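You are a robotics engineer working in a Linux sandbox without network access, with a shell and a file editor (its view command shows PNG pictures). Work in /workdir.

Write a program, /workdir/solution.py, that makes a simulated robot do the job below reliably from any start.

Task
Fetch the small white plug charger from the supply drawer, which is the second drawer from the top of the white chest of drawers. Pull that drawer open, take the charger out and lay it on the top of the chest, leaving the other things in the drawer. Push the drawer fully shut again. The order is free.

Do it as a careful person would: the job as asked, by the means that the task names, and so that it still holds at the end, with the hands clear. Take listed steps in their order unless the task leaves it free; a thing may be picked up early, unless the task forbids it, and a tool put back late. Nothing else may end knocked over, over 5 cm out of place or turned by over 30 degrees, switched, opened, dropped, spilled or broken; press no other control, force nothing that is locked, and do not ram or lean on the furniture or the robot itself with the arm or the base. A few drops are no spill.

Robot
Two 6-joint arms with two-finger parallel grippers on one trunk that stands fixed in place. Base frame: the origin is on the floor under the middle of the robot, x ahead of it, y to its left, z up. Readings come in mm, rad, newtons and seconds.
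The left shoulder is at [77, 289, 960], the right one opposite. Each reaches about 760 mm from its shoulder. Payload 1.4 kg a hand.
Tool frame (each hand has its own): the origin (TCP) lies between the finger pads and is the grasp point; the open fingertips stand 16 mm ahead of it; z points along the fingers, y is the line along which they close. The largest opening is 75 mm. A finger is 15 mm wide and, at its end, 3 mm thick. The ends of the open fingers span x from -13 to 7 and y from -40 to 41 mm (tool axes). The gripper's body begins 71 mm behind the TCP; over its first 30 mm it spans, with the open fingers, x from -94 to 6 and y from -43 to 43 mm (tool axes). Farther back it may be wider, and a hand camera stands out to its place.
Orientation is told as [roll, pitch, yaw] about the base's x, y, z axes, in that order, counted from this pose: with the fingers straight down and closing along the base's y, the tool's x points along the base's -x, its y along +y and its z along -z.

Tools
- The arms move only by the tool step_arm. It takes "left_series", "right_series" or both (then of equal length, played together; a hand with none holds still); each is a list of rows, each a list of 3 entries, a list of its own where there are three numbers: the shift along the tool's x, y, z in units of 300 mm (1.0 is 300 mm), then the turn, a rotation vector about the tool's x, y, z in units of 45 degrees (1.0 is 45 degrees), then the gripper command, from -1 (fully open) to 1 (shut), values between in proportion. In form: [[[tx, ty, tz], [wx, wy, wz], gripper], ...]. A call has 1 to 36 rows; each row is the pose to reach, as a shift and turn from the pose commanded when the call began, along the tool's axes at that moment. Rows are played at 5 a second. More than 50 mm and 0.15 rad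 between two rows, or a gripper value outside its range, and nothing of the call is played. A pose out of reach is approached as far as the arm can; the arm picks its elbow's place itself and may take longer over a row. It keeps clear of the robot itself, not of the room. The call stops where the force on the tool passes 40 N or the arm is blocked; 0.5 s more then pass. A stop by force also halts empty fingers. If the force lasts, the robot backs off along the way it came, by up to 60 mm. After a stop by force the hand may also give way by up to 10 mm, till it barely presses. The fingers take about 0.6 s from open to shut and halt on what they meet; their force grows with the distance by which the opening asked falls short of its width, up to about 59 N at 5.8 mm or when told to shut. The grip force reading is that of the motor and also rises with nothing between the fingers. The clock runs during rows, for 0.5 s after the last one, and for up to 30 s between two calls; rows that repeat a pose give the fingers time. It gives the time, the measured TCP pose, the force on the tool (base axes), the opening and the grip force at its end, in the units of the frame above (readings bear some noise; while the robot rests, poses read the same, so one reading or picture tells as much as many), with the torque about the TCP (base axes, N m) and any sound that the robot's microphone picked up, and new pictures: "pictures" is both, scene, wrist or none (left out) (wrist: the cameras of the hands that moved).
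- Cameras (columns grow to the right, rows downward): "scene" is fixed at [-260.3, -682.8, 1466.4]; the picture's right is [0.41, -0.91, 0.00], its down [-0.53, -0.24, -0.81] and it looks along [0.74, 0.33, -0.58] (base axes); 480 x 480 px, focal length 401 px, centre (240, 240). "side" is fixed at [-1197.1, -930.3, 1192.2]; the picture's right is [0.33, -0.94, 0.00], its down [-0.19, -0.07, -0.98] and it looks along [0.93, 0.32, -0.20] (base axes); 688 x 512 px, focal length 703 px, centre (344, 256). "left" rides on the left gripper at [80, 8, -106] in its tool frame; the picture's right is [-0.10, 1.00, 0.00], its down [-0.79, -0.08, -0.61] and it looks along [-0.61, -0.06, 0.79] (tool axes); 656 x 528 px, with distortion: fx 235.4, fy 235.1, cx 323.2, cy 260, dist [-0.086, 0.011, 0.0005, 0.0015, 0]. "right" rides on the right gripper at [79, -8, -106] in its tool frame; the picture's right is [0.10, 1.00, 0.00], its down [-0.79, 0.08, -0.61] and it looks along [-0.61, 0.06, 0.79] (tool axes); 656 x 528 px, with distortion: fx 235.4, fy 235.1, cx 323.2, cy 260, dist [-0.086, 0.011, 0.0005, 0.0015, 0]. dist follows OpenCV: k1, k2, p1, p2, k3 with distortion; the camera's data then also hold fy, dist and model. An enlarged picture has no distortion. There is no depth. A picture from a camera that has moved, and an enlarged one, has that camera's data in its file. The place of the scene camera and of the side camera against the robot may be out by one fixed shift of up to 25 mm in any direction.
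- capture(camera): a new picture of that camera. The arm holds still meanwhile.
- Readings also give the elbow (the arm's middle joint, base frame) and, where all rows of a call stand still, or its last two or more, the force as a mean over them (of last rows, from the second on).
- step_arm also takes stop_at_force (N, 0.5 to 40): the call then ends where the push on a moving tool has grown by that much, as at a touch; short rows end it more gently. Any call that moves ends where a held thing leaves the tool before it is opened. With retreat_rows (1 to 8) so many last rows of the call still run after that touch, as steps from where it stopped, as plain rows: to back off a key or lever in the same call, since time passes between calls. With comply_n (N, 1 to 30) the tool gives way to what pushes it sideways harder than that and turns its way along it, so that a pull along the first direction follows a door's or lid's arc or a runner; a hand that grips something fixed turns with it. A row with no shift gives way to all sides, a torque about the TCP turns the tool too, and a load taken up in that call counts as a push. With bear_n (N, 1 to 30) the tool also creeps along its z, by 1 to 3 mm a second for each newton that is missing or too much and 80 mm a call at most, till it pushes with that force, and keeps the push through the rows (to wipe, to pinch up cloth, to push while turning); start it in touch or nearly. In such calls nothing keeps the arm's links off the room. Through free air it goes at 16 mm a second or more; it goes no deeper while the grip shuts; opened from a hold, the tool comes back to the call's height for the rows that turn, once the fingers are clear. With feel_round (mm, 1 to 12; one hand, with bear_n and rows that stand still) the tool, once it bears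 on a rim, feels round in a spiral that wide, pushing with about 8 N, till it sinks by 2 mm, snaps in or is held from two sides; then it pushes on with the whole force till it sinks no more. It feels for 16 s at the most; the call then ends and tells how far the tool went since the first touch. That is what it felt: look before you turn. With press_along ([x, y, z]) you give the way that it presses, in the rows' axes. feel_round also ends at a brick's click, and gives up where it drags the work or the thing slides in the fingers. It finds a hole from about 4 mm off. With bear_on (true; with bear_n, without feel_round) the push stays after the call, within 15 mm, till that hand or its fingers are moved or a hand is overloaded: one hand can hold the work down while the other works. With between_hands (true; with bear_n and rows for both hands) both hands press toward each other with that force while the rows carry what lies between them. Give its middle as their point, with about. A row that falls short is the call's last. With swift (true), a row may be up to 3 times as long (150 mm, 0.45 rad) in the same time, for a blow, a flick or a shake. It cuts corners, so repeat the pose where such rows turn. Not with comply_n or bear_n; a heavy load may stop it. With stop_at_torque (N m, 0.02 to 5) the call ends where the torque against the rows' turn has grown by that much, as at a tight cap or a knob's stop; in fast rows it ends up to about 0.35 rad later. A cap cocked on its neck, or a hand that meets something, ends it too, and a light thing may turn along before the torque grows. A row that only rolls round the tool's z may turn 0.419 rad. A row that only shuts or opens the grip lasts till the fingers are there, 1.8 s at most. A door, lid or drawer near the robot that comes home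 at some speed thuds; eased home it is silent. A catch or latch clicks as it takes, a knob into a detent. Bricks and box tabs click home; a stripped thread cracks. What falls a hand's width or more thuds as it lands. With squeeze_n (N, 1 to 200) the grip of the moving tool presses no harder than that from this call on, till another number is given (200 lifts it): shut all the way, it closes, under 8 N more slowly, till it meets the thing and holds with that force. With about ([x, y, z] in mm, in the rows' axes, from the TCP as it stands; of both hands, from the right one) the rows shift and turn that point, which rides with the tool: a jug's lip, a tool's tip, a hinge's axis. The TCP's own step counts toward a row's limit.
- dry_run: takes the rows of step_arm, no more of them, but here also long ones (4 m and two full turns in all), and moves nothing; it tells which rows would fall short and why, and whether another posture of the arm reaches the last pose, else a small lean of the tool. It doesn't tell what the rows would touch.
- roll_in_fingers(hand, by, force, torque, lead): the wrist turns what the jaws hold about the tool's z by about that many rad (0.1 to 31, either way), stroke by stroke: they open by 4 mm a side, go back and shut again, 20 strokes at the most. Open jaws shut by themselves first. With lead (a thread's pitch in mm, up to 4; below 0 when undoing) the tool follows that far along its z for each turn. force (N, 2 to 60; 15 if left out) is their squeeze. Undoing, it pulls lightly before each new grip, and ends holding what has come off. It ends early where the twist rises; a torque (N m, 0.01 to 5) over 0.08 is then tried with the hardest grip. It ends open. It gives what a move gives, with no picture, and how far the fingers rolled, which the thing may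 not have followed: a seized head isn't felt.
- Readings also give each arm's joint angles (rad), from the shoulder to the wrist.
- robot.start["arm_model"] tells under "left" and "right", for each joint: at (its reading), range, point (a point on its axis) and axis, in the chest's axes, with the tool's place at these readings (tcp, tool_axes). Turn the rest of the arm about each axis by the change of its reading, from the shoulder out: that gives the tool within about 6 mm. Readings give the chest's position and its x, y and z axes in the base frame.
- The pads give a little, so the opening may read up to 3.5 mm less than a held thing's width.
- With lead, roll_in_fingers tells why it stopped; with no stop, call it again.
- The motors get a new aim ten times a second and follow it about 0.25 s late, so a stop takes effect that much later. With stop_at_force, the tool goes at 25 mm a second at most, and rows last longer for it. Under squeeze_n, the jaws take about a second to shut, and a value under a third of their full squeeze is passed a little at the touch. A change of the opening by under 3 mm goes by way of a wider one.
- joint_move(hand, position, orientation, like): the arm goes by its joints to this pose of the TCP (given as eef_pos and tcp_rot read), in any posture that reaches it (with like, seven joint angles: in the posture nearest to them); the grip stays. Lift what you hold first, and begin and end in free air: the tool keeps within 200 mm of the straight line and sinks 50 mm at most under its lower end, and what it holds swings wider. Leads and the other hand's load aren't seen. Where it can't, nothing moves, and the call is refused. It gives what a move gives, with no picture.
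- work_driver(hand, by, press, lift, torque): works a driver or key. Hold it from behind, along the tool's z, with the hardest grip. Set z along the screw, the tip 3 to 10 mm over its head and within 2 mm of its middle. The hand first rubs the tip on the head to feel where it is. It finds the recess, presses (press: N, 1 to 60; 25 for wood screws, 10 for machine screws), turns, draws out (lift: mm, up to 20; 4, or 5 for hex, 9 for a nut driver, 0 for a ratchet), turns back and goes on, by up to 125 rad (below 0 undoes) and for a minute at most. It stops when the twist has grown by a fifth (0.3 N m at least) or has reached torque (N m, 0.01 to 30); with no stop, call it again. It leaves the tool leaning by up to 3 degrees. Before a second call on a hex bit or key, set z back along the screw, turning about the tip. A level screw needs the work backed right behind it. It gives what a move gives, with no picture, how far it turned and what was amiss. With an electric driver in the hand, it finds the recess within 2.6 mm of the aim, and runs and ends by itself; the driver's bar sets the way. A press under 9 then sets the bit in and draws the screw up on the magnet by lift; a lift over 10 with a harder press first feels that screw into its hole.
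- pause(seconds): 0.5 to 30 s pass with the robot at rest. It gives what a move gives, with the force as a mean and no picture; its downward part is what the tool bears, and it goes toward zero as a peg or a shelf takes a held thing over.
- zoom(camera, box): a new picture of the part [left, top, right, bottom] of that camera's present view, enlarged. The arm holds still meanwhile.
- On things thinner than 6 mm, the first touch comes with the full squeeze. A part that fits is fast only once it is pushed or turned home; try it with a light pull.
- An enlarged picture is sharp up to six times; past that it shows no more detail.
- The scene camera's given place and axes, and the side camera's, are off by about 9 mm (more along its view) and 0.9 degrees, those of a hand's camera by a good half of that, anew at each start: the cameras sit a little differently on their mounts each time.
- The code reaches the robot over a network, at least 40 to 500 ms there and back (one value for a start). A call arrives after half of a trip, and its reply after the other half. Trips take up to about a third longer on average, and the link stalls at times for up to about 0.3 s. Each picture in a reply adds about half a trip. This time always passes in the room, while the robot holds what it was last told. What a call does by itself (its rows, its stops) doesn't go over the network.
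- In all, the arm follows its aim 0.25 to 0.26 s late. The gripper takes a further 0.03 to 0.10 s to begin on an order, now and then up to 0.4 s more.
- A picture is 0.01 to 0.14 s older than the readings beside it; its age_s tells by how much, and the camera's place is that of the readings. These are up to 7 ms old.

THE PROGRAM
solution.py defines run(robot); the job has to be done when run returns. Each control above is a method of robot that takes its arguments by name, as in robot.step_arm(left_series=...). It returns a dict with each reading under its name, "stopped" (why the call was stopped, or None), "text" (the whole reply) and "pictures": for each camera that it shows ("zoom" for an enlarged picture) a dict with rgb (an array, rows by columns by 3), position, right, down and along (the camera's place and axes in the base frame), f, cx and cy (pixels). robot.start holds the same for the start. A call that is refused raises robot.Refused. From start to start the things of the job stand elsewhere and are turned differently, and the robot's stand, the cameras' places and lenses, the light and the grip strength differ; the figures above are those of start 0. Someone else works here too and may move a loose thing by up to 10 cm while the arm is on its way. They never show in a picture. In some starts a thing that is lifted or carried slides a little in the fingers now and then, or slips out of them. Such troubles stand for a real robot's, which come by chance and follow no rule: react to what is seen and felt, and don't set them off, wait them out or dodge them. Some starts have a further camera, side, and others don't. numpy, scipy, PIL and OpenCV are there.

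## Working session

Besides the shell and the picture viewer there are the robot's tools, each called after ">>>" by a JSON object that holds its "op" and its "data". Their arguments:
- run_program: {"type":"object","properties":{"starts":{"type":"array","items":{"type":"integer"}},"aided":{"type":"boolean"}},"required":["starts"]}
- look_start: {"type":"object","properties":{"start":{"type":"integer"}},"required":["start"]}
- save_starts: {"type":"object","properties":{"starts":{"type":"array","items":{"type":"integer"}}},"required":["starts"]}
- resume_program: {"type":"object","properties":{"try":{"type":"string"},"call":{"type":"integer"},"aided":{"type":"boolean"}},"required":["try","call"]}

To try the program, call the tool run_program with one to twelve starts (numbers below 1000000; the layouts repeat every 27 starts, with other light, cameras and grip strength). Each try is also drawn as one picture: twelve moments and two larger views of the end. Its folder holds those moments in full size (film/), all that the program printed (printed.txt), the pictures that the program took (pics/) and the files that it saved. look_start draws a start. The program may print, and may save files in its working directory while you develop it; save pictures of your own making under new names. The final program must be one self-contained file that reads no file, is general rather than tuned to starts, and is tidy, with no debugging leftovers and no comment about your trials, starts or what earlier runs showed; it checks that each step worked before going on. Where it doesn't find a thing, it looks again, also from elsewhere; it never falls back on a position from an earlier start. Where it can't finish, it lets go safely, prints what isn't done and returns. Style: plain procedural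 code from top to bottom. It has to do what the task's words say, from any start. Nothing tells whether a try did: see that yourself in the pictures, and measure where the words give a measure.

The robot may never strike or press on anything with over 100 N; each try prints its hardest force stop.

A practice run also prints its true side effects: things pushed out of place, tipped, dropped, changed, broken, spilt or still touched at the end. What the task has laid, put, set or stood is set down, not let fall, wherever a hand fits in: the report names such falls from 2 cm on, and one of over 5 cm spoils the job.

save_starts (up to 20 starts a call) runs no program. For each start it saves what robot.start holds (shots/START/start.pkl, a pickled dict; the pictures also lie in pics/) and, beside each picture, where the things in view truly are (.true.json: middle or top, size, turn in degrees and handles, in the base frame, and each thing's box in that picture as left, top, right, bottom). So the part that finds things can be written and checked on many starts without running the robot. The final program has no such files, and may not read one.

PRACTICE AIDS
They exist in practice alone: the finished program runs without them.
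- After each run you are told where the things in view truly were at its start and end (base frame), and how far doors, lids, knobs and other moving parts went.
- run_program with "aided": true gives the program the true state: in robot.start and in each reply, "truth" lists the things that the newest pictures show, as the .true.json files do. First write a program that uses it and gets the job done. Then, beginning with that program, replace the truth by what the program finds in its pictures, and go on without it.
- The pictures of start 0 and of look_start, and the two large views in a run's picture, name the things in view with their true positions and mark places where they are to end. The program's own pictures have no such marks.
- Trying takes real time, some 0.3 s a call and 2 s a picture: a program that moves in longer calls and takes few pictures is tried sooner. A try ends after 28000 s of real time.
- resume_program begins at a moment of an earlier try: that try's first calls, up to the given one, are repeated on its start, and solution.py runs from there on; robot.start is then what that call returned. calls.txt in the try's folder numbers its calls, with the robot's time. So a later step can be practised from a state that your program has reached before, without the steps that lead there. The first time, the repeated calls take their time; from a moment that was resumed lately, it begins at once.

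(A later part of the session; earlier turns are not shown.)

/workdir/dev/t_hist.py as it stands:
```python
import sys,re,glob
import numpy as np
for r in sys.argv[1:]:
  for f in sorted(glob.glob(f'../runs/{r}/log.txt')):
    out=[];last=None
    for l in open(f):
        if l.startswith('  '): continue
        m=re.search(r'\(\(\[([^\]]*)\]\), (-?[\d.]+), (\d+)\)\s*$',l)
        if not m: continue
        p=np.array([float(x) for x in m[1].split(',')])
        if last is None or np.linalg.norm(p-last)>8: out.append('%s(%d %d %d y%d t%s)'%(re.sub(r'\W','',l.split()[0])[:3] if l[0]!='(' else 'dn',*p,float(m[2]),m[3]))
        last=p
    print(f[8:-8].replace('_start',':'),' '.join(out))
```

>>> {"op": "run_program", "data": {"starts": [28,41,55,47,50,67,29,31,36,39], "aided": true}}

```text
start 28: the program ran to its end; ended at 222 s after 89 calls; force stops 0; side effects: none; picture: runs/019_start28/film.png
truly, at the start (base frame, mm): second white chest drawer middle [526.0, -385.0, 527.0], slid to 0.0 (shut 0.0, open 343.0); white chest top top [573.0, -432.0, 820.0], turned -135.0 degrees; measuring jug middle [551.0, -396.0, 892.0], turned -115.0 degrees; tea towel middle [327.0, -538.0, 823.0], its own corners [[465.0, -508.0, 821.0], [461.0, -502.0, 823.0], [456.0, -509.0, 824.0], [457.0, -513.0, 825.0]], 27% lying open; top white chest drawer middle [527.0, -385.0, 696.0], slid to 0.0 (shut 0.0, open 343.0)
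truly, at the end (base frame, mm): second white chest drawer middle [526.0, -385.0, 527.0], slid to -0.0 (shut 0.0, open 343.0); plug charger middle [600.0, -188.0, 832.0], turned 23.0 degrees; white chest top top [573.0, -432.0, 820.0], turned -135.0 degrees; tea towel middle [327.0, -538.0, 823.0], its own corners [[465.0, -508.0, 821.0], [461.0, -502.0, 823.0], [456.0, -509.0, 824.0], [457.0, -513.0, 825.0]], 27% lying open; measuring jug middle [551.0, -396.0, 892.0], turned -115.0 degrees; mug middle [410.0, -735.0, 867.0], turned 175.0 degrees
truly, parts that move: second white chest drawer slides from 0 (shut) to 343 (open) mm: 0 at the start, 0 to 343 on the way, -0 at the end; top white chest drawer slides from 0 (shut) to 343 (open) mm: 0 at the start, 0 to 0 on the way, 0 at the end; third white chest drawer slides from 0 (shut) to 343 (open) mm: 0 at the start, 0 to 0 on the way, 0 at the end; bottom white chest drawer slides from 0 (shut) to 343 (open) mm: 0 at the start, 0 to 0 on the way, 0 at the end

start 41: the program ran to its end; ended at 193 s after 83 calls; force stops 0; side effects: none; picture: runs/019_start41/film.png
truly, at the start (base frame, mm): second white chest drawer middle [491.0, -349.0, 527.0], slid to 0.0 (shut 0.0, open 343.0); white chest top top [538.0, -397.0, 820.0], turned -135.0 degrees; measuring jug middle [516.0, -361.0, 892.0], turned -115.0 degrees; tea towel middle [291.0, -503.0, 823.0], its own corners [[430.0, -472.0, 821.0], [426.0, -467.0, 823.0], [420.0, -474.0, 824.0], [421.0, -477.0, 825.0]], 27% lying open; top white chest drawer middle [491.0, -350.0, 696.0], slid to 0.0 (shut 0.0, open 343.0)
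truly, at the end (base frame, mm): second white chest drawer middle [491.0, -349.0, 527.0], slid to -0.0 (shut 0.0, open 343.0); plug charger middle [560.0, -165.0, 832.0], turned -42.0 degrees; white chest top top [538.0, -397.0, 820.0], turned -135.0 degrees; tea towel middle [291.0, -503.0, 823.0], its own corners [[430.0, -472.0, 821.0], [426.0, -467.0, 823.0], [420.0, -474.0, 824.0], [421.0, -477.0, 825.0]], 27% lying open; measuring jug middle [516.0, -361.0, 892.0], turned -115.0 degrees; top white chest drawer middle [491.0, -350.0, 696.0], slid to -0.0 (shut 0.0, open 343.0); mug middle [375.0, -700.0, 867.0], turned 175.0 degrees
truly, parts that move: second white chest drawer slides from 0 (shut) to 343 (open) mm: 0 at the start, 0 to 343 on the way, -0 at the end; top white chest drawer slides from 0 (shut) to 343 (open) mm: 0 at the start, 0 to 0 on the way, -0 at the end; third white chest drawer slides from 0 (shut) to 343 (open) mm: 0 at the start, 0 to 0 on the way, 0 at the end; bottom white chest drawer slides from 0 (shut) to 343 (open) mm: 0 at the start, 0 to 0 on the way, 0 at the end

start 55: the program ran to its end; ended at 241 s after 88 calls; force stops 0; side effects: none; picture: runs/019_start55/film.png
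truly, at the start (base frame, mm): second white chest drawer middle [526.0, -385.0, 527.0], slid to 0.0 (shut 0.0, open 343.0); white chest top top [573.0, -432.0, 820.0], turned -135.0 degrees; measuring jug middle [551.0, -396.0, 892.0], turned -115.0 degrees; tea towel middle [327.0, -538.0, 823.0], its own corners [[465.0, -508.0, 821.0], [461.0, -502.0, 823.0], [456.0, -509.0, 824.0], [457.0, -513.0, 825.0]], 27% lying open; top white chest drawer middle [527.0, -385.0, 696.0], slid to 0.0 (shut 0.0, open 343.0)
truly, at the end (base frame, mm): second white chest drawer middle [526.0, -385.0, 527.0], slid to -0.0 (shut 0.0, open 343.0); plug charger middle [600.0, -186.0, 832.0], turned 24.0 degrees; white chest top top [573.0, -432.0, 820.0], turned -135.0 degrees; tea towel middle [327.0, -538.0, 823.0], its own corners [[465.0, -508.0, 821.0], [461.0, -502.0, 823.0], [456.0, -509.0, 824.0], [457.0, -513.0, 825.0]], 27% lying open; measuring jug middle [551.0, -396.0, 892.0], turned -115.0 degrees; mug middle [410.0, -735.0, 867.0], turned 175.0 degrees; top white chest drawer middle [527.0, -385.0, 696.0], slid to 0.0 (shut 0.0, open 343.0)
truly, parts that move: second white chest drawer slides from 0 (shut) to 343 (open) mm: 0 at the start, 0 to 343 on the way, -0 at the end; top white chest drawer slides from 0 (shut) to 343 (open) mm: 0 at the start, 0 to 0 on the way, 0 at the end; third white chest drawer slides from 0 (shut) to 343 (open) mm: 0 at the start, 0 to 0 on the way, 0 at the end; bottom white chest drawer slides from 0 (shut) to 343 (open) mm: 0 at the start, 0 to 0 on the way, 0 at the end

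start 47: the program ran to its end; ended at 199 s after 81 calls; force stops 0; side effects: none; picture: runs/019_start47/film.png
truly, at the start (base frame, mm): second white chest drawer middle [491.0, -349.0, 527.0], slid to 0.0 (shut 0.0, open 343.0); white chest top top [538.0, -397.0, 820.0], turned -135.0 degrees; measuring jug middle [516.0, -361.0, 892.0], turned -115.0 degrees; tea towel middle [291.0, -503.0, 823.0], its own corners [[430.0, -472.0, 821.0], [426.0, -467.0, 823.0], [420.0, -474.0, 824.0], [421.0, -477.0, 825.0]], 27% lying open; top white chest drawer middle [491.0, -350.0, 696.0], slid to 0.0 (shut 0.0, open 343.0); long grain rice box middle [742.0, -304.0, 905.0], turned -130.0 degrees
truly, at the end (base frame, mm): second white chest drawer middle [491.0, -349.0, 527.0], slid to -0.0 (shut 0.0, open 343.0); plug charger middle [525.0, -187.0, 832.0], turned -156.0 degrees; white chest top top [538.0, -397.0, 820.0], turned -135.0 degrees; tea towel middle [291.0, -503.0, 823.0], its own corners [[430.0, -472.0, 821.0], [426.0, -467.0, 823.0], [420.0, -474.0, 824.0], [421.0, -477.0, 825.0]], 27% lying open; measuring jug middle [516.0, -361.0, 892.0], turned -115.0 degrees; top white chest drawer middle [491.0, -350.0, 696.0], slid to 0.0 (shut 0.0, open 343.0); mug middle [375.0, -700.0, 867.0], turned 175.0 degrees
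truly, parts that move: second white chest drawer slides from 0 (shut) to 343 (open) mm: 0 at the start, 0 to 343 on the way, -0 at the end; top white chest drawer slides from 0 (shut) to 343 (open) mm: 0 at the start, 0 to 0 on the way, 0 at the end; third white chest drawer slides from 0 (shut) to 343 (open) mm: 0 at the start, 0 to 0 on the way, 0 at the end; bottom white chest drawer slides from 0 (shut) to 343 (open) mm: 0 at the start, 0 to 0 on the way, 0 at the end

start 50: the program ran to its end; ended at 215 s after 85 calls; force stops 0; side effects: none; picture: runs/019_start50/film.png
truly, at the start (base frame, mm): second white chest drawer middle [491.0, -349.0, 527.0], slid to 0.0 (shut 0.0, open 343.0); white chest top top [538.0, -397.0, 820.0], turned -135.0 degrees; measuring jug middle [516.0, -361.0, 892.0], turned -115.0 degrees; tea towel middle [291.0, -503.0, 823.0], its own corners [[430.0, -472.0, 821.0], [426.0, -467.0, 823.0], [420.0, -474.0, 824.0], [421.0, -477.0, 825.0]], 27% lying open; top white chest drawer middle [491.0, -350.0, 696.0], slid to 0.0 (shut 0.0, open 343.0); long grain rice box middle [742.0, -304.0, 905.0], turned -130.0 degrees; lid middle [757.0, -120.0, 1030.0], turned -155.0 degrees
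truly, at the end (base frame, mm): second white chest drawer middle [491.0, -349.0, 527.0], slid to -0.0 (shut 0.0, open 343.0); plug charger middle [528.0, -185.0, 832.0], turned -139.0 degrees; white chest top top [538.0, -397.0, 820.0], turned -135.0 degrees; measuring jug middle [516.0, -361.0, 892.0], turned -115.0 degrees; tea towel middle [291.0, -503.0, 823.0], its own corners [[430.0, -472.0, 821.0], [426.0, -467.0, 823.0], [420.0, -474.0, 824.0], [421.0, -477.0, 825.0]], 27% lying open; top white chest drawer middle [491.0, -350.0, 696.0], slid to 0.0 (shut 0.0, open 343.0)
truly, parts that move: second white chest drawer slides from 0 (shut) to 343 (open) mm: 0 at the start, 0 to 343 on the way, -0 at the end; top white chest drawer slides from 0 (shut) to 343 (open) mm: 0 at the start, 0 to 0 on the way, 0 at the end; third white chest drawer slides from 0 (shut) to 343 (open) mm: 0 at the start, 0 to 0 on the way, 0 at the end; bottom white chest drawer slides from 0 (shut) to 343 (open) mm: 0 at the start, 0 to 0 on the way, 0 at the end

start 67: the program ran to its end; ended at 244 s after 107 calls; force stops 0; side effects: none; picture: runs/019_start67/film.png
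truly, at the start (base frame, mm): second white chest drawer middle [455.0, -526.0, 527.0], slid to 0.0 (shut 0.0, open 343.0); white chest top top [503.0, -573.0, 820.0], turned -135.0 degrees; measuring jug middle [481.0, -537.0, 892.0], turned -115.0 degrees; tea towel middle [256.0, -680.0, 823.0], its own corners [[395.0, -649.0, 821.0], [391.0, -643.0, 823.0], [385.0, -650.0, 824.0], [386.0, -654.0, 825.0]], 27% lying open; lid middle [721.0, -297.0, 1030.0], turned -155.0 degrees; top white chest drawer middle [456.0, -527.0, 696.0], slid to 0.0 (shut 0.0, open 343.0)
truly, at the end (base frame, mm): second white chest drawer middle [455.0, -526.0, 527.0], slid to -0.0 (shut 0.0, open 343.0); plug charger middle [566.0, -345.0, 832.0], turned -46.0 degrees; white chest top top [503.0, -573.0, 820.0], turned -135.0 degrees; measuring jug middle [481.0, -537.0, 892.0], turned -115.0 degrees; tea towel middle [256.0, -680.0, 823.0], its own corners [[395.0, -649.0, 821.0], [391.0, -643.0, 823.0], [385.0, -650.0, 824.0], [386.0, -654.0, 825.0]], 27% lying open; top white chest drawer middle [456.0, -527.0, 696.0], slid to 0.0 (shut 0.0, open 343.0)
truly, parts that move: second white chest drawer slides from 0 (shut) to 343 (open) mm: 0 at the start, 0 to 343 on the way, -0 at the end; top white chest drawer slides from 0 (shut) to 343 (open) mm: 0 at the start, 0 to 0 on the way, 0 at the end; third white chest drawer slides from 0 (shut) to 343 (open) mm: 0 at the start, 0 to 0 on the way, 0 at the end; bottom white chest drawer slides from 0 (shut) to 343 (open) mm: 0 at the start, 0 to 0 on the way, 0 at the end

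start 29: the program ran to its end; ended at 216 s after 89 calls; force stops 0; side effects: none; picture: runs/019_start29/film.png
truly, at the start (base frame, mm): second white chest drawer middle [561.0, -349.0, 527.0], slid to 0.0 (shut 0.0, open 343.0); white chest top top [609.0, -397.0, 820.0], turned -135.0 degrees; measuring jug middle [587.0, -361.0, 892.0], turned -115.0 degrees; tea towel middle [362.0, -503.0, 823.0], its own corners [[501.0, -472.0, 821.0], [497.0, -467.0, 823.0], [491.0, -474.0, 824.0], [492.0, -477.0, 825.0]], 27% lying open; top white chest drawer middle [562.0, -350.0, 696.0], slid to 0.0 (shut 0.0, open 343.0)
truly, at the end (base frame, mm): second white chest drawer middle [561.0, -349.0, 527.0], slid to -0.0 (shut 0.0, open 343.0); plug charger middle [599.0, -181.0, 832.0], turned -174.0 degrees; white chest top top [609.0, -397.0, 820.0], turned -135.0 degrees; tea towel middle [362.0, -503.0, 823.0], its own corners [[501.0, -472.0, 821.0], [497.0, -467.0, 823.0], [491.0, -474.0, 824.0], [492.0, -477.0, 825.0]], 27% lying open; measuring jug middle [587.0, -361.0, 892.0], turned -115.0 degrees; mug middle [445.0, -700.0, 867.0], turned 175.0 degrees
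truly, parts that move: second white chest drawer slides from 0 (shut) to 343 (open) mm: 0 at the start, 0 to 343 on the way, -0 at the end; top white chest drawer slides from 0 (shut) to 343 (open) mm: 0 at the start, 0 to 0 on the way, 0 at the end; third white chest drawer slides from 0 (shut) to 343 (open) mm: 0 at the start, 0 to 0 on the way, 0 at the end; bottom white chest drawer slides from 0 (shut) to 343 (open) mm: 0 at the start, 0 to 0 on the way, 0 at the end

start 31: the program ran to its end; ended at 229 s after 91 calls; force stops 0; side effects: none; picture: runs/019_start31/film.png
truly, at the start (base frame, mm): second white chest drawer middle [561.0, -349.0, 527.0], slid to 0.0 (shut 0.0, open 343.0); white chest top top [609.0, -397.0, 820.0], turned -135.0 degrees; measuring jug middle [587.0, -361.0, 892.0], turned -115.0 degrees; tea towel middle [362.0, -503.0, 823.0], its own corners [[501.0, -472.0, 821.0], [497.0, -467.0, 823.0], [491.0, -474.0, 824.0], [492.0, -477.0, 825.0]], 27% lying open
truly, at the end (base frame, mm): second white chest drawer middle [561.0, -349.0, 527.0], slid to -0.0 (shut 0.0, open 343.0); plug charger middle [620.0, -176.0, 832.0], turned -11.0 degrees; white chest top top [609.0, -397.0, 820.0], turned -135.0 degrees; tea towel middle [362.0, -503.0, 823.0], its own corners [[501.0, -472.0, 821.0], [497.0, -467.0, 823.0], [491.0, -474.0, 824.0], [492.0, -477.0, 825.0]], 27% lying open; measuring jug middle [587.0, -361.0, 892.0], turned -115.0 degrees; mug middle [445.0, -700.0, 867.0], turned 175.0 degrees
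truly, parts that move: second white chest drawer slides from 0 (shut) to 343 (open) mm: 0 at the start, 0 to 343 on the way, -0 at the end; top white chest drawer slides from 0 (shut) to 343 (open) mm: 0 at the start, 0 to 0 on the way, 0 at the end; third white chest drawer slides from 0 (shut) to 343 (open) mm: 0 at the start, 0 to 0 on the way, 0 at the end; bottom white chest drawer slides from 0 (shut) to 343 (open) mm: 0 at the start, 0 to 0 on the way, 0 at the end

start 36: the program ran to its end; ended at 173 s after 71 calls; force stops 0; side effects: none; picture: runs/019_start36/film.png
truly, at the start (base frame, mm): second white chest drawer middle [526.0, -314.0, 527.0], slid to 0.0 (shut 0.0, open 343.0); white chest top top [573.0, -361.0, 820.0], turned -135.0 degrees; measuring jug middle [551.0, -325.0, 892.0], turned -115.0 degrees; tea towel middle [327.0, -467.0, 823.0], its own corners [[465.0, -437.0, 821.0], [461.0, -431.0, 823.0], [456.0, -438.0, 824.0], [457.0, -442.0, 825.0]], 27% lying open; top white chest drawer middle [527.0, -315.0, 696.0], slid to 0.0 (shut 0.0, open 343.0)
truly, at the end (base frame, mm): second white chest drawer middle [526.0, -314.0, 527.0], slid to -0.0 (shut 0.0, open 343.0); plug charger middle [563.0, -162.0, 832.0], turned 7.0 degrees; white chest top top [573.0, -361.0, 820.0], turned -135.0 degrees; tea towel middle [327.0, -467.0, 823.0], its own corners [[465.0, -437.0, 821.0], [461.0, -431.0, 823.0], [456.0, -438.0, 824.0], [457.0, -442.0, 825.0]], 27% lying open; measuring jug middle [551.0, -325.0, 892.0], turned -115.0 degrees; mug middle [410.0, -665.0, 867.0], turned 175.0 degrees; top white chest drawer middle [527.0, -315.0, 696.0], slid to 0.0 (shut 0.0, open 343.0)
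truly, parts that move: second white chest drawer slides from 0 (shut) to 343 (open) mm: 0 at the start, 0 to 343 on the way, -0 at the end; top white chest drawer slides from 0 (shut) to 343 (open) mm: 0 at the start, 0 to 0 on the way, 0 at the end; third white chest drawer slides from 0 (shut) to 343 (open) mm: 0 at the start, 0 to 0 on the way, 0 at the end; bottom white chest drawer slides from 0 (shut) to 343 (open) mm: 0 at the start, 0 to 0 on the way, 0 at the end

start 39: the program ran to its end; ended at 188 s after 67 calls; force stops 0; side effects: none; picture: runs/019_start39/film.png
truly, at the start (base frame, mm): second white chest drawer middle [526.0, -314.0, 527.0], slid to 0.0 (shut 0.0, open 343.0); white chest top top [573.0, -361.0, 820.0], turned -135.0 degrees; measuring jug middle [551.0, -325.0, 892.0], turned -115.0 degrees; tea towel middle [327.0, -467.0, 823.0], its own corners [[465.0, -437.0, 821.0], [461.0, -431.0, 823.0], [456.0, -438.0, 824.0], [457.0, -442.0, 825.0]], 27% lying open; top white chest drawer middle [527.0, -315.0, 696.0], slid to 0.0 (shut 0.0, open 343.0)
truly, at the end (base frame, mm): second white chest drawer middle [526.0, -314.0, 527.0], slid to -0.0 (shut 0.0, open 343.0); plug charger middle [560.0, -157.0, 832.0], turned 6.0 degrees; white chest top top [573.0, -361.0, 820.0], turned -135.0 degrees; tea towel middle [327.0, -467.0, 823.0], its own corners [[465.0, -437.0, 821.0], [461.0, -431.0, 823.0], [456.0, -438.0, 824.0], [457.0, -442.0, 825.0]], 27% lying open; measuring jug middle [551.0, -325.0, 892.0], turned -115.0 degrees; mug middle [410.0, -665.0, 867.0], turned 175.0 degrees; top white chest drawer middle [527.0, -315.0, 696.0], slid to 0.0 (shut 0.0, open 343.0)
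truly, parts that move: second white chest drawer slides from 0 (shut) to 343 (open) mm: 0 at the start, 0 to 343 on the way, -0 at the end; top white chest drawer slides from 0 (shut) to 343 (open) mm: 0 at the start, 0 to 0 on the way, 0 at the end; third white chest drawer slides from 0 (shut) to 343 (open) mm: 0 at the start, 0 to 0 on the way, 0 at the end
```

```bash
cd /workdir/dev; cat ../runs/019_*/printed.txt; python3 t_hist.py '019*'; grep -c "NO PATH\|NOT THERE\|REFUSED\|LOST" ../runs/019_*/log.txt | grep -v ":0"; grep -h "^charger" ../runs/01[89]_*/log.txt | sed -E 's/^charger \[[^]]*\] ([-0-9.]+).*/\1/' | sort -n | uniq -c | head -12 | tr '\n' ' '; echo; grep -h "^again" ../runs/01[789]_*/log.txt | cut -d' ' -f2 | sort -n | uniq -c | head -8 | tr '\n' ' '; echo; grep -h "^knob" ../runs/01[789]_*/log.txt | awk '{print $NF}' | sort -n | head -8 | tr '\n' ' '; echo; awk 'length>120{print FILENAME": "length}' fin.py | cut -d' ' -f2 | sort -n | uniq -c | tr '\n' ' '
```

```text
019:28 cha(46 199 505 y39 t0) dn(185 -57 838 y-22 t13)
019:29 cha(-16 47 505 y86 t0) dn(153 -59 839 y142 t1)
019:31 cha(139 85 505 y-82 t0) dn(159 -57 837 y-56 t10)
019:36 cha(62 42 505 y-14 t0) dn(127 -57 835 y-38 t11)
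019:39 cha(46 119 505 y-19 t0) dn(127 -53 832 y-39 t1)
019:41 cha(15 44 505 y-75 t0) cha(8 74 505 y-100 t0) dn(180 -55 832 y-89 t1)
019:47 cha(40 -1 505 y-177 t0) rak(38 75 505 y-175 t0) dn(151 -59 834 y159 t12)
019:50 cha(-28 48 505 y-82 t0) cha(-24 92 505 y-172 t180) dn(152 -56 832 y176 t178)
019:55 cha(46 199 505 y39 t0) dn(186 -55 838 y-21 t13)
019:67 cha(155 11 505 y-50 t0) rak(102 61 505 y-50 t0) cha(95 65 505 y-51 t0) dn(205 -86 832 y-91 t1)
      2 1.2       6 1.23       4 1.25       1 1.26      13 1.27      33 1.3 
      1 0.85       1 0.88       1 0.9       3 0.93       5 0.95      10 0.97      51 1.0 
0.86 0.86 0.9 0.9 0.9 0.91 0.91 0.92 
     10 121       9 122       7 123       3 124       4 125       3 126       2 127       2 128       1 129       2 132       1 133       1 136       1 138 
```

```bash
cd /workdir/dev; for s in 41 50; do grep -A7 -m1 "^gripped" ../runs/019_start$s/log.txt | sed -E 's/err \[[^]]*\] [0-9.]+ //' | cut -c1-200; done
```

```text
gripped 35.3 (([ 16.7,  43.3, 505. ]), -84.0, 0)
  r t101.1 n7 [  7.5  85.8 570.9] F [-1.2, -1.9, 1.1] gap 0.1 row 7 (right hand): the held thing left the tool; the commanded pose is now the measured one 
  r t108.8 n11 [ 17.4 106.9 773.2] F [2.5, 2.6, -1.9] gap 75.0  
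charger [  7.5  71.5 508. ] 1.3 (([  8.8,  75. , 506.3]), -101, 12) (([  8. ,  74.4, 505. ]), -100.0, 0)
pick plan {'merit': 60.56, 'hand': 'right', 'grip': [1.0, 0.0, 0.52, 0.0, 4.0, 0.0], 'easy': 1.0} False
  r t115.8 n12 [ 14.6 111.7 572. ] F [-1.0, -1.6, 2.8] gap 75.0  
again 1.0 (([ 10. ,  76.9, 506.3]), -100) (([  8. ,  74.4, 505. ]), -100.0, 0)
  r t117.8 n4 [ 15.   98.5 545.5] F [-1.3, 0.2, 2.3] gap 56.7  
gripped 35.4 (([-28. ,  48.3, 505. ]), -83.0, 0)
  r t114.5 n7 [-45.6  96.8 574.5] F [0.5, -1.6, 1.5] gap 0.0 row 7 (right hand): the held thing left the tool; the commanded pose is now the measured one 
  r t121.8 n12 [ 16.2 112.6 772.1] F [-3.4, -0.8, -0.7] gap 75.0  
charger [-30.  94. 508.] 1.23 (([-26.9,  93.8, 505.8]), -173, 12) (([-24.5,  92.5, 505. ]), -172.0, 180)
pick plan {'merit': 63.71, 'hand': 'right', 'grip': [1.0, 3.14, 0.21, 0.0, 4.0, 0.0], 'easy': 1.0} False
  r t131.2 n23 [-41.6  93.1 573.4] F [-1.7, 1.0, -3.4] gap 75.0  
again 1.0 (([-30.6,  98.7, 506.6]), -173) (([-24.5,  92.5, 505. ]), -172.0, 180)
  r t133.6 n4 [-35.1  94.5 553.6] F [0.5, -1.0, 2.6] gap 56.9  
```

```bash
cd /workdir/dev; for f in p_kin.py p_chest.py p_vis.py p_move.py p_find.py p_look.py p_see.py p_pick.py p_main.py; do grep -nE '^.{121,}$' $f | grep -vE '^[0-9]+:\s*(NOTE|SAVE|LOG)' | sed -E "s/^([0-9]+): */${f:2:3}\1 /"; done
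```

```text
kin98 [(-44, 0, z, 30) for z in (-110, -135, -160, -185)] + [(93, 0, -124, 23), (55, 0, -130, 8), (20, 0, -130, 8)]
kin108 centres.append(np.array(balls, float)[:, :3] @ np.swapaxes(frame[..., :3, :3], -1, -2) + frame[..., None, :3, 3])
kin144 return SHOULDER_OUT + UPPER_ARM * np.sin(shoulder) + FOREARM * np.sin(elbow - FOREARM_BEND) + WRIST_LINK * np.sin(pitch)
vis65 fit = least_squares(lambda shift: (project(picture, shifted(mount, shift), FINGER_TIPS) - tips).ravel(), np.zeros(3))
vis82 keep = (peak >= before) & (peak > after) & (ground > smooth[v, u] + 0.03) & (ground > np.percentile(light, 70) - 0.7)
vis142 found = [(line[::3], np.full(len(line[::3]), height)) for line in lines for height in SEAM_HEIGHTS + (TOP_UNDERSIDE,)
vis230 rim = rim + mean_over(slope, (np.abs(radius - KNOB_RADIUS) < 1.3) & (np.abs(np.sin(angle - direction)) < 0.14)) / 12
vis231 score = rim + 0.5 * mean_over(rough, radius < KNOB_RADIUS + 1) - 0.5 * mean_over(rough, (radius > 22) & (radius < 28))
mov7 return pose(reading[hand + "_eef_pos"], Rot.from_euler("xyz", reading[hand + "_tcp_rot"]).as_matrix() @ FINGERS_DOWN)
mov33 centres, radii, _ = arm_balls(other(hand), parked(job, other(hand)) if other_joints is None else other_joints, OPENING)
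mov43 rows = [[list(map(float, shift / 300)), list(map(float, spin)), grip] for shift, spin in zip(steps[:, :3, 3], turns)]
mov110 """Work against the joints' friction until the tool is at a nearby target or is held up. Returns how far off it is."""
fin39 start = np.r_[chest[:2, 3], 500 * np.arctan2(chest[1, 0], chest[0, 0]), 500 * np.ravel(list(job["offsets"].values()))]
fin171 end = pose(start[:3, 3] + outward * (plan["to"] - begin - 22), Rot.from_rotvec(about * lean).as_matrix() @ start[:3, :3])
fin175 follow(job, hand, [shifted(tool_pose(job, hand), outward * np.clip(left + beyond, 0, 55))], step=4, stop_at_force=14)
fin188 x, z, around, lean = grid_of(across, [505, 555, 600], np.radians(np.arange(-75, 76, 15)), np.radians(np.arange(10, 51, 5))).T
fin196 room = ease(hand, job["chest"] @ shifted(touches, away + [0, job["opening"], 0]), 0.0, room_for(job, hand), KNOB_SLACK)
loo13 seen = clear_of_fingers(to_pixels(job["lens"][hand], local)) & (local[..., 2] > 0.45 * np.linalg.norm(local, axis=-1))
loo25 """The tool pose from which the hand's camera sees most of the weighted points, near and from above; and how well."""
loo28 middle[2] + np.arange(90, 300, 45), np.arange(-0.9, 0.91, 0.3), np.arange(0, 0.9, 0.2))
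loo37 merit = (in_sight(job, hand, cameras, points) * quality) @ weights / weights.sum() * (0.9 + np.minimum(room, 40) / 400)
loo42 """Open both hands and bring the one that sees the weighted points best to its viewpoint. Returns that hand, or None."""
see43 prong = apply(charger, grid_of(CHARGER[0] / 2 + np.arange(7, PRONG_LENGTH - 1, 2.0), [side * PRONG_OFFSET], [0.0]))
see52 x, y = np.meshgrid(np.arange(area[0] - 30, area[2] + 31, 1.5), np.arange(area[1] - 30, area[3] + 31, 1.5), indexing="ij")
see60 score = score + np.max([np.roll(falling, tuple(-(way * r).round().astype(int)), (0, 1)) for r in range(11, 20)], 0) / 16
see76 edges = np.array([cv2.dilate(edge_strength(np.cos(a) * slopes[0] + np.sin(a) * slopes[1]).astype(np.float32), reach) for a in angles])
see85 pixels = np.clip(project(picture, view, points[:, None] + shifts[:, None]).round().astype(int), 0, np.array(edges.shape[:0:-1]) - 1)
see91 """The pose, shifted and turned about the vertical, whose outline lies on the picture's edges; and the share that does."""
see104 x = least_squares(lambda x: np.r_[(effect @ x - miss[found]) / 0.3, (charger[2, 3] + x[2] - rest_height) / 6, x / 30],
see133 seen, share = max((refine_charger(picture, view, slopes, guess, level) for guess in guesses), key=lambda fit: fit[1])
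see171 boxes.append([(grid[strip[0], 0, 0] - 15, -CHEST_DEPTH, TOP_HEIGHT), (grid[strip[-1], 0, 0] + 15, front, TOP_HEIGHT + 230)])
pic34 """Look for the charger on a level from where the hand is. Returns its pose, its level and its neighbours; or None."""
pic41 return {"pose": charger, "level": level, "neighbours": neighbours(picture, view, charger), "confirmed": False}
pic59 points = grid_of(np.linspace(area[0] + 40, area[2] - 40, 11), np.linspace(area[1] + 20, area[3] - 25, 7), [level + 12])
pic60 weights = np.exp(-(points[:, 0] / 300) ** 2) if near is None else 1 / (1 + (((points - near)[:, :2] / 90) ** 2).sum(1)) ** 2
pic94 """Ways to set a thing down on a free part of the top: x, y, heading and tilt of the tool, and the room each leaves."""
pic95 options = grid_of(np.arange(-360, 361, 30), [-55, -70, -85], np.arange(-1.8, 1.81, 0.3), np.radians(np.arange(-24, 61, 6)))
pic100 spare = [ease(hand, job["chest"] @ p, ready_gap(1), room, PICK_SLACK) for p in (poses, backed(poses, PICK_STANDOFF))]
pic111 options = grid_of(np.radians([0, -10, 10, -20, 20]), [0, np.pi], tilts, np.radians([0, -6, 6, -12, 12]), [4, 8], [0, 5, 10])
pic113 spin, flip, tilt, lean, height, short = options[(height + 50 * np.abs(lean) < 15) & (short + 25 * np.abs(spin) < 10.5)].T
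pic119 ((-8, -6, 16), (7, -6, 16), (-8, 3, 16), (7, 3, 16), (-22, 4, 1), (-36, 8, -14), (7, 8, -14), (-60, 12, -35))]
pic125 spare = np.minimum(spare, 11 - box_distance(points[:, :-1, :2], np.reshape(area_of(job, DRAWER_FLOOR), (2, 2))).max(1))
pic203 heading, pitch, roll = grid_of(np.arange(-1.2, 1.21, 0.3), np.arange(-0.45, 0.91, 0.15), np.arange(-1.8, 1.81, 0.3)).T
pic209 merit = np.where(room > 14, np.minimum(room, 28) - 25 * np.abs(pitch) - 20 * np.abs(axes[..., 0] @ unit(way)), -np.inf)
pic257 """Carry the charger to a free spot on the top and set it down; where that fails, put it back. True if it was laid."""
pic264 down = job["chest"] @ pose([x[k], y[k], TOP_HEIGHT + held["height"] + 14 * off_level[k]], facing(heading[k], tilt[k]))
```

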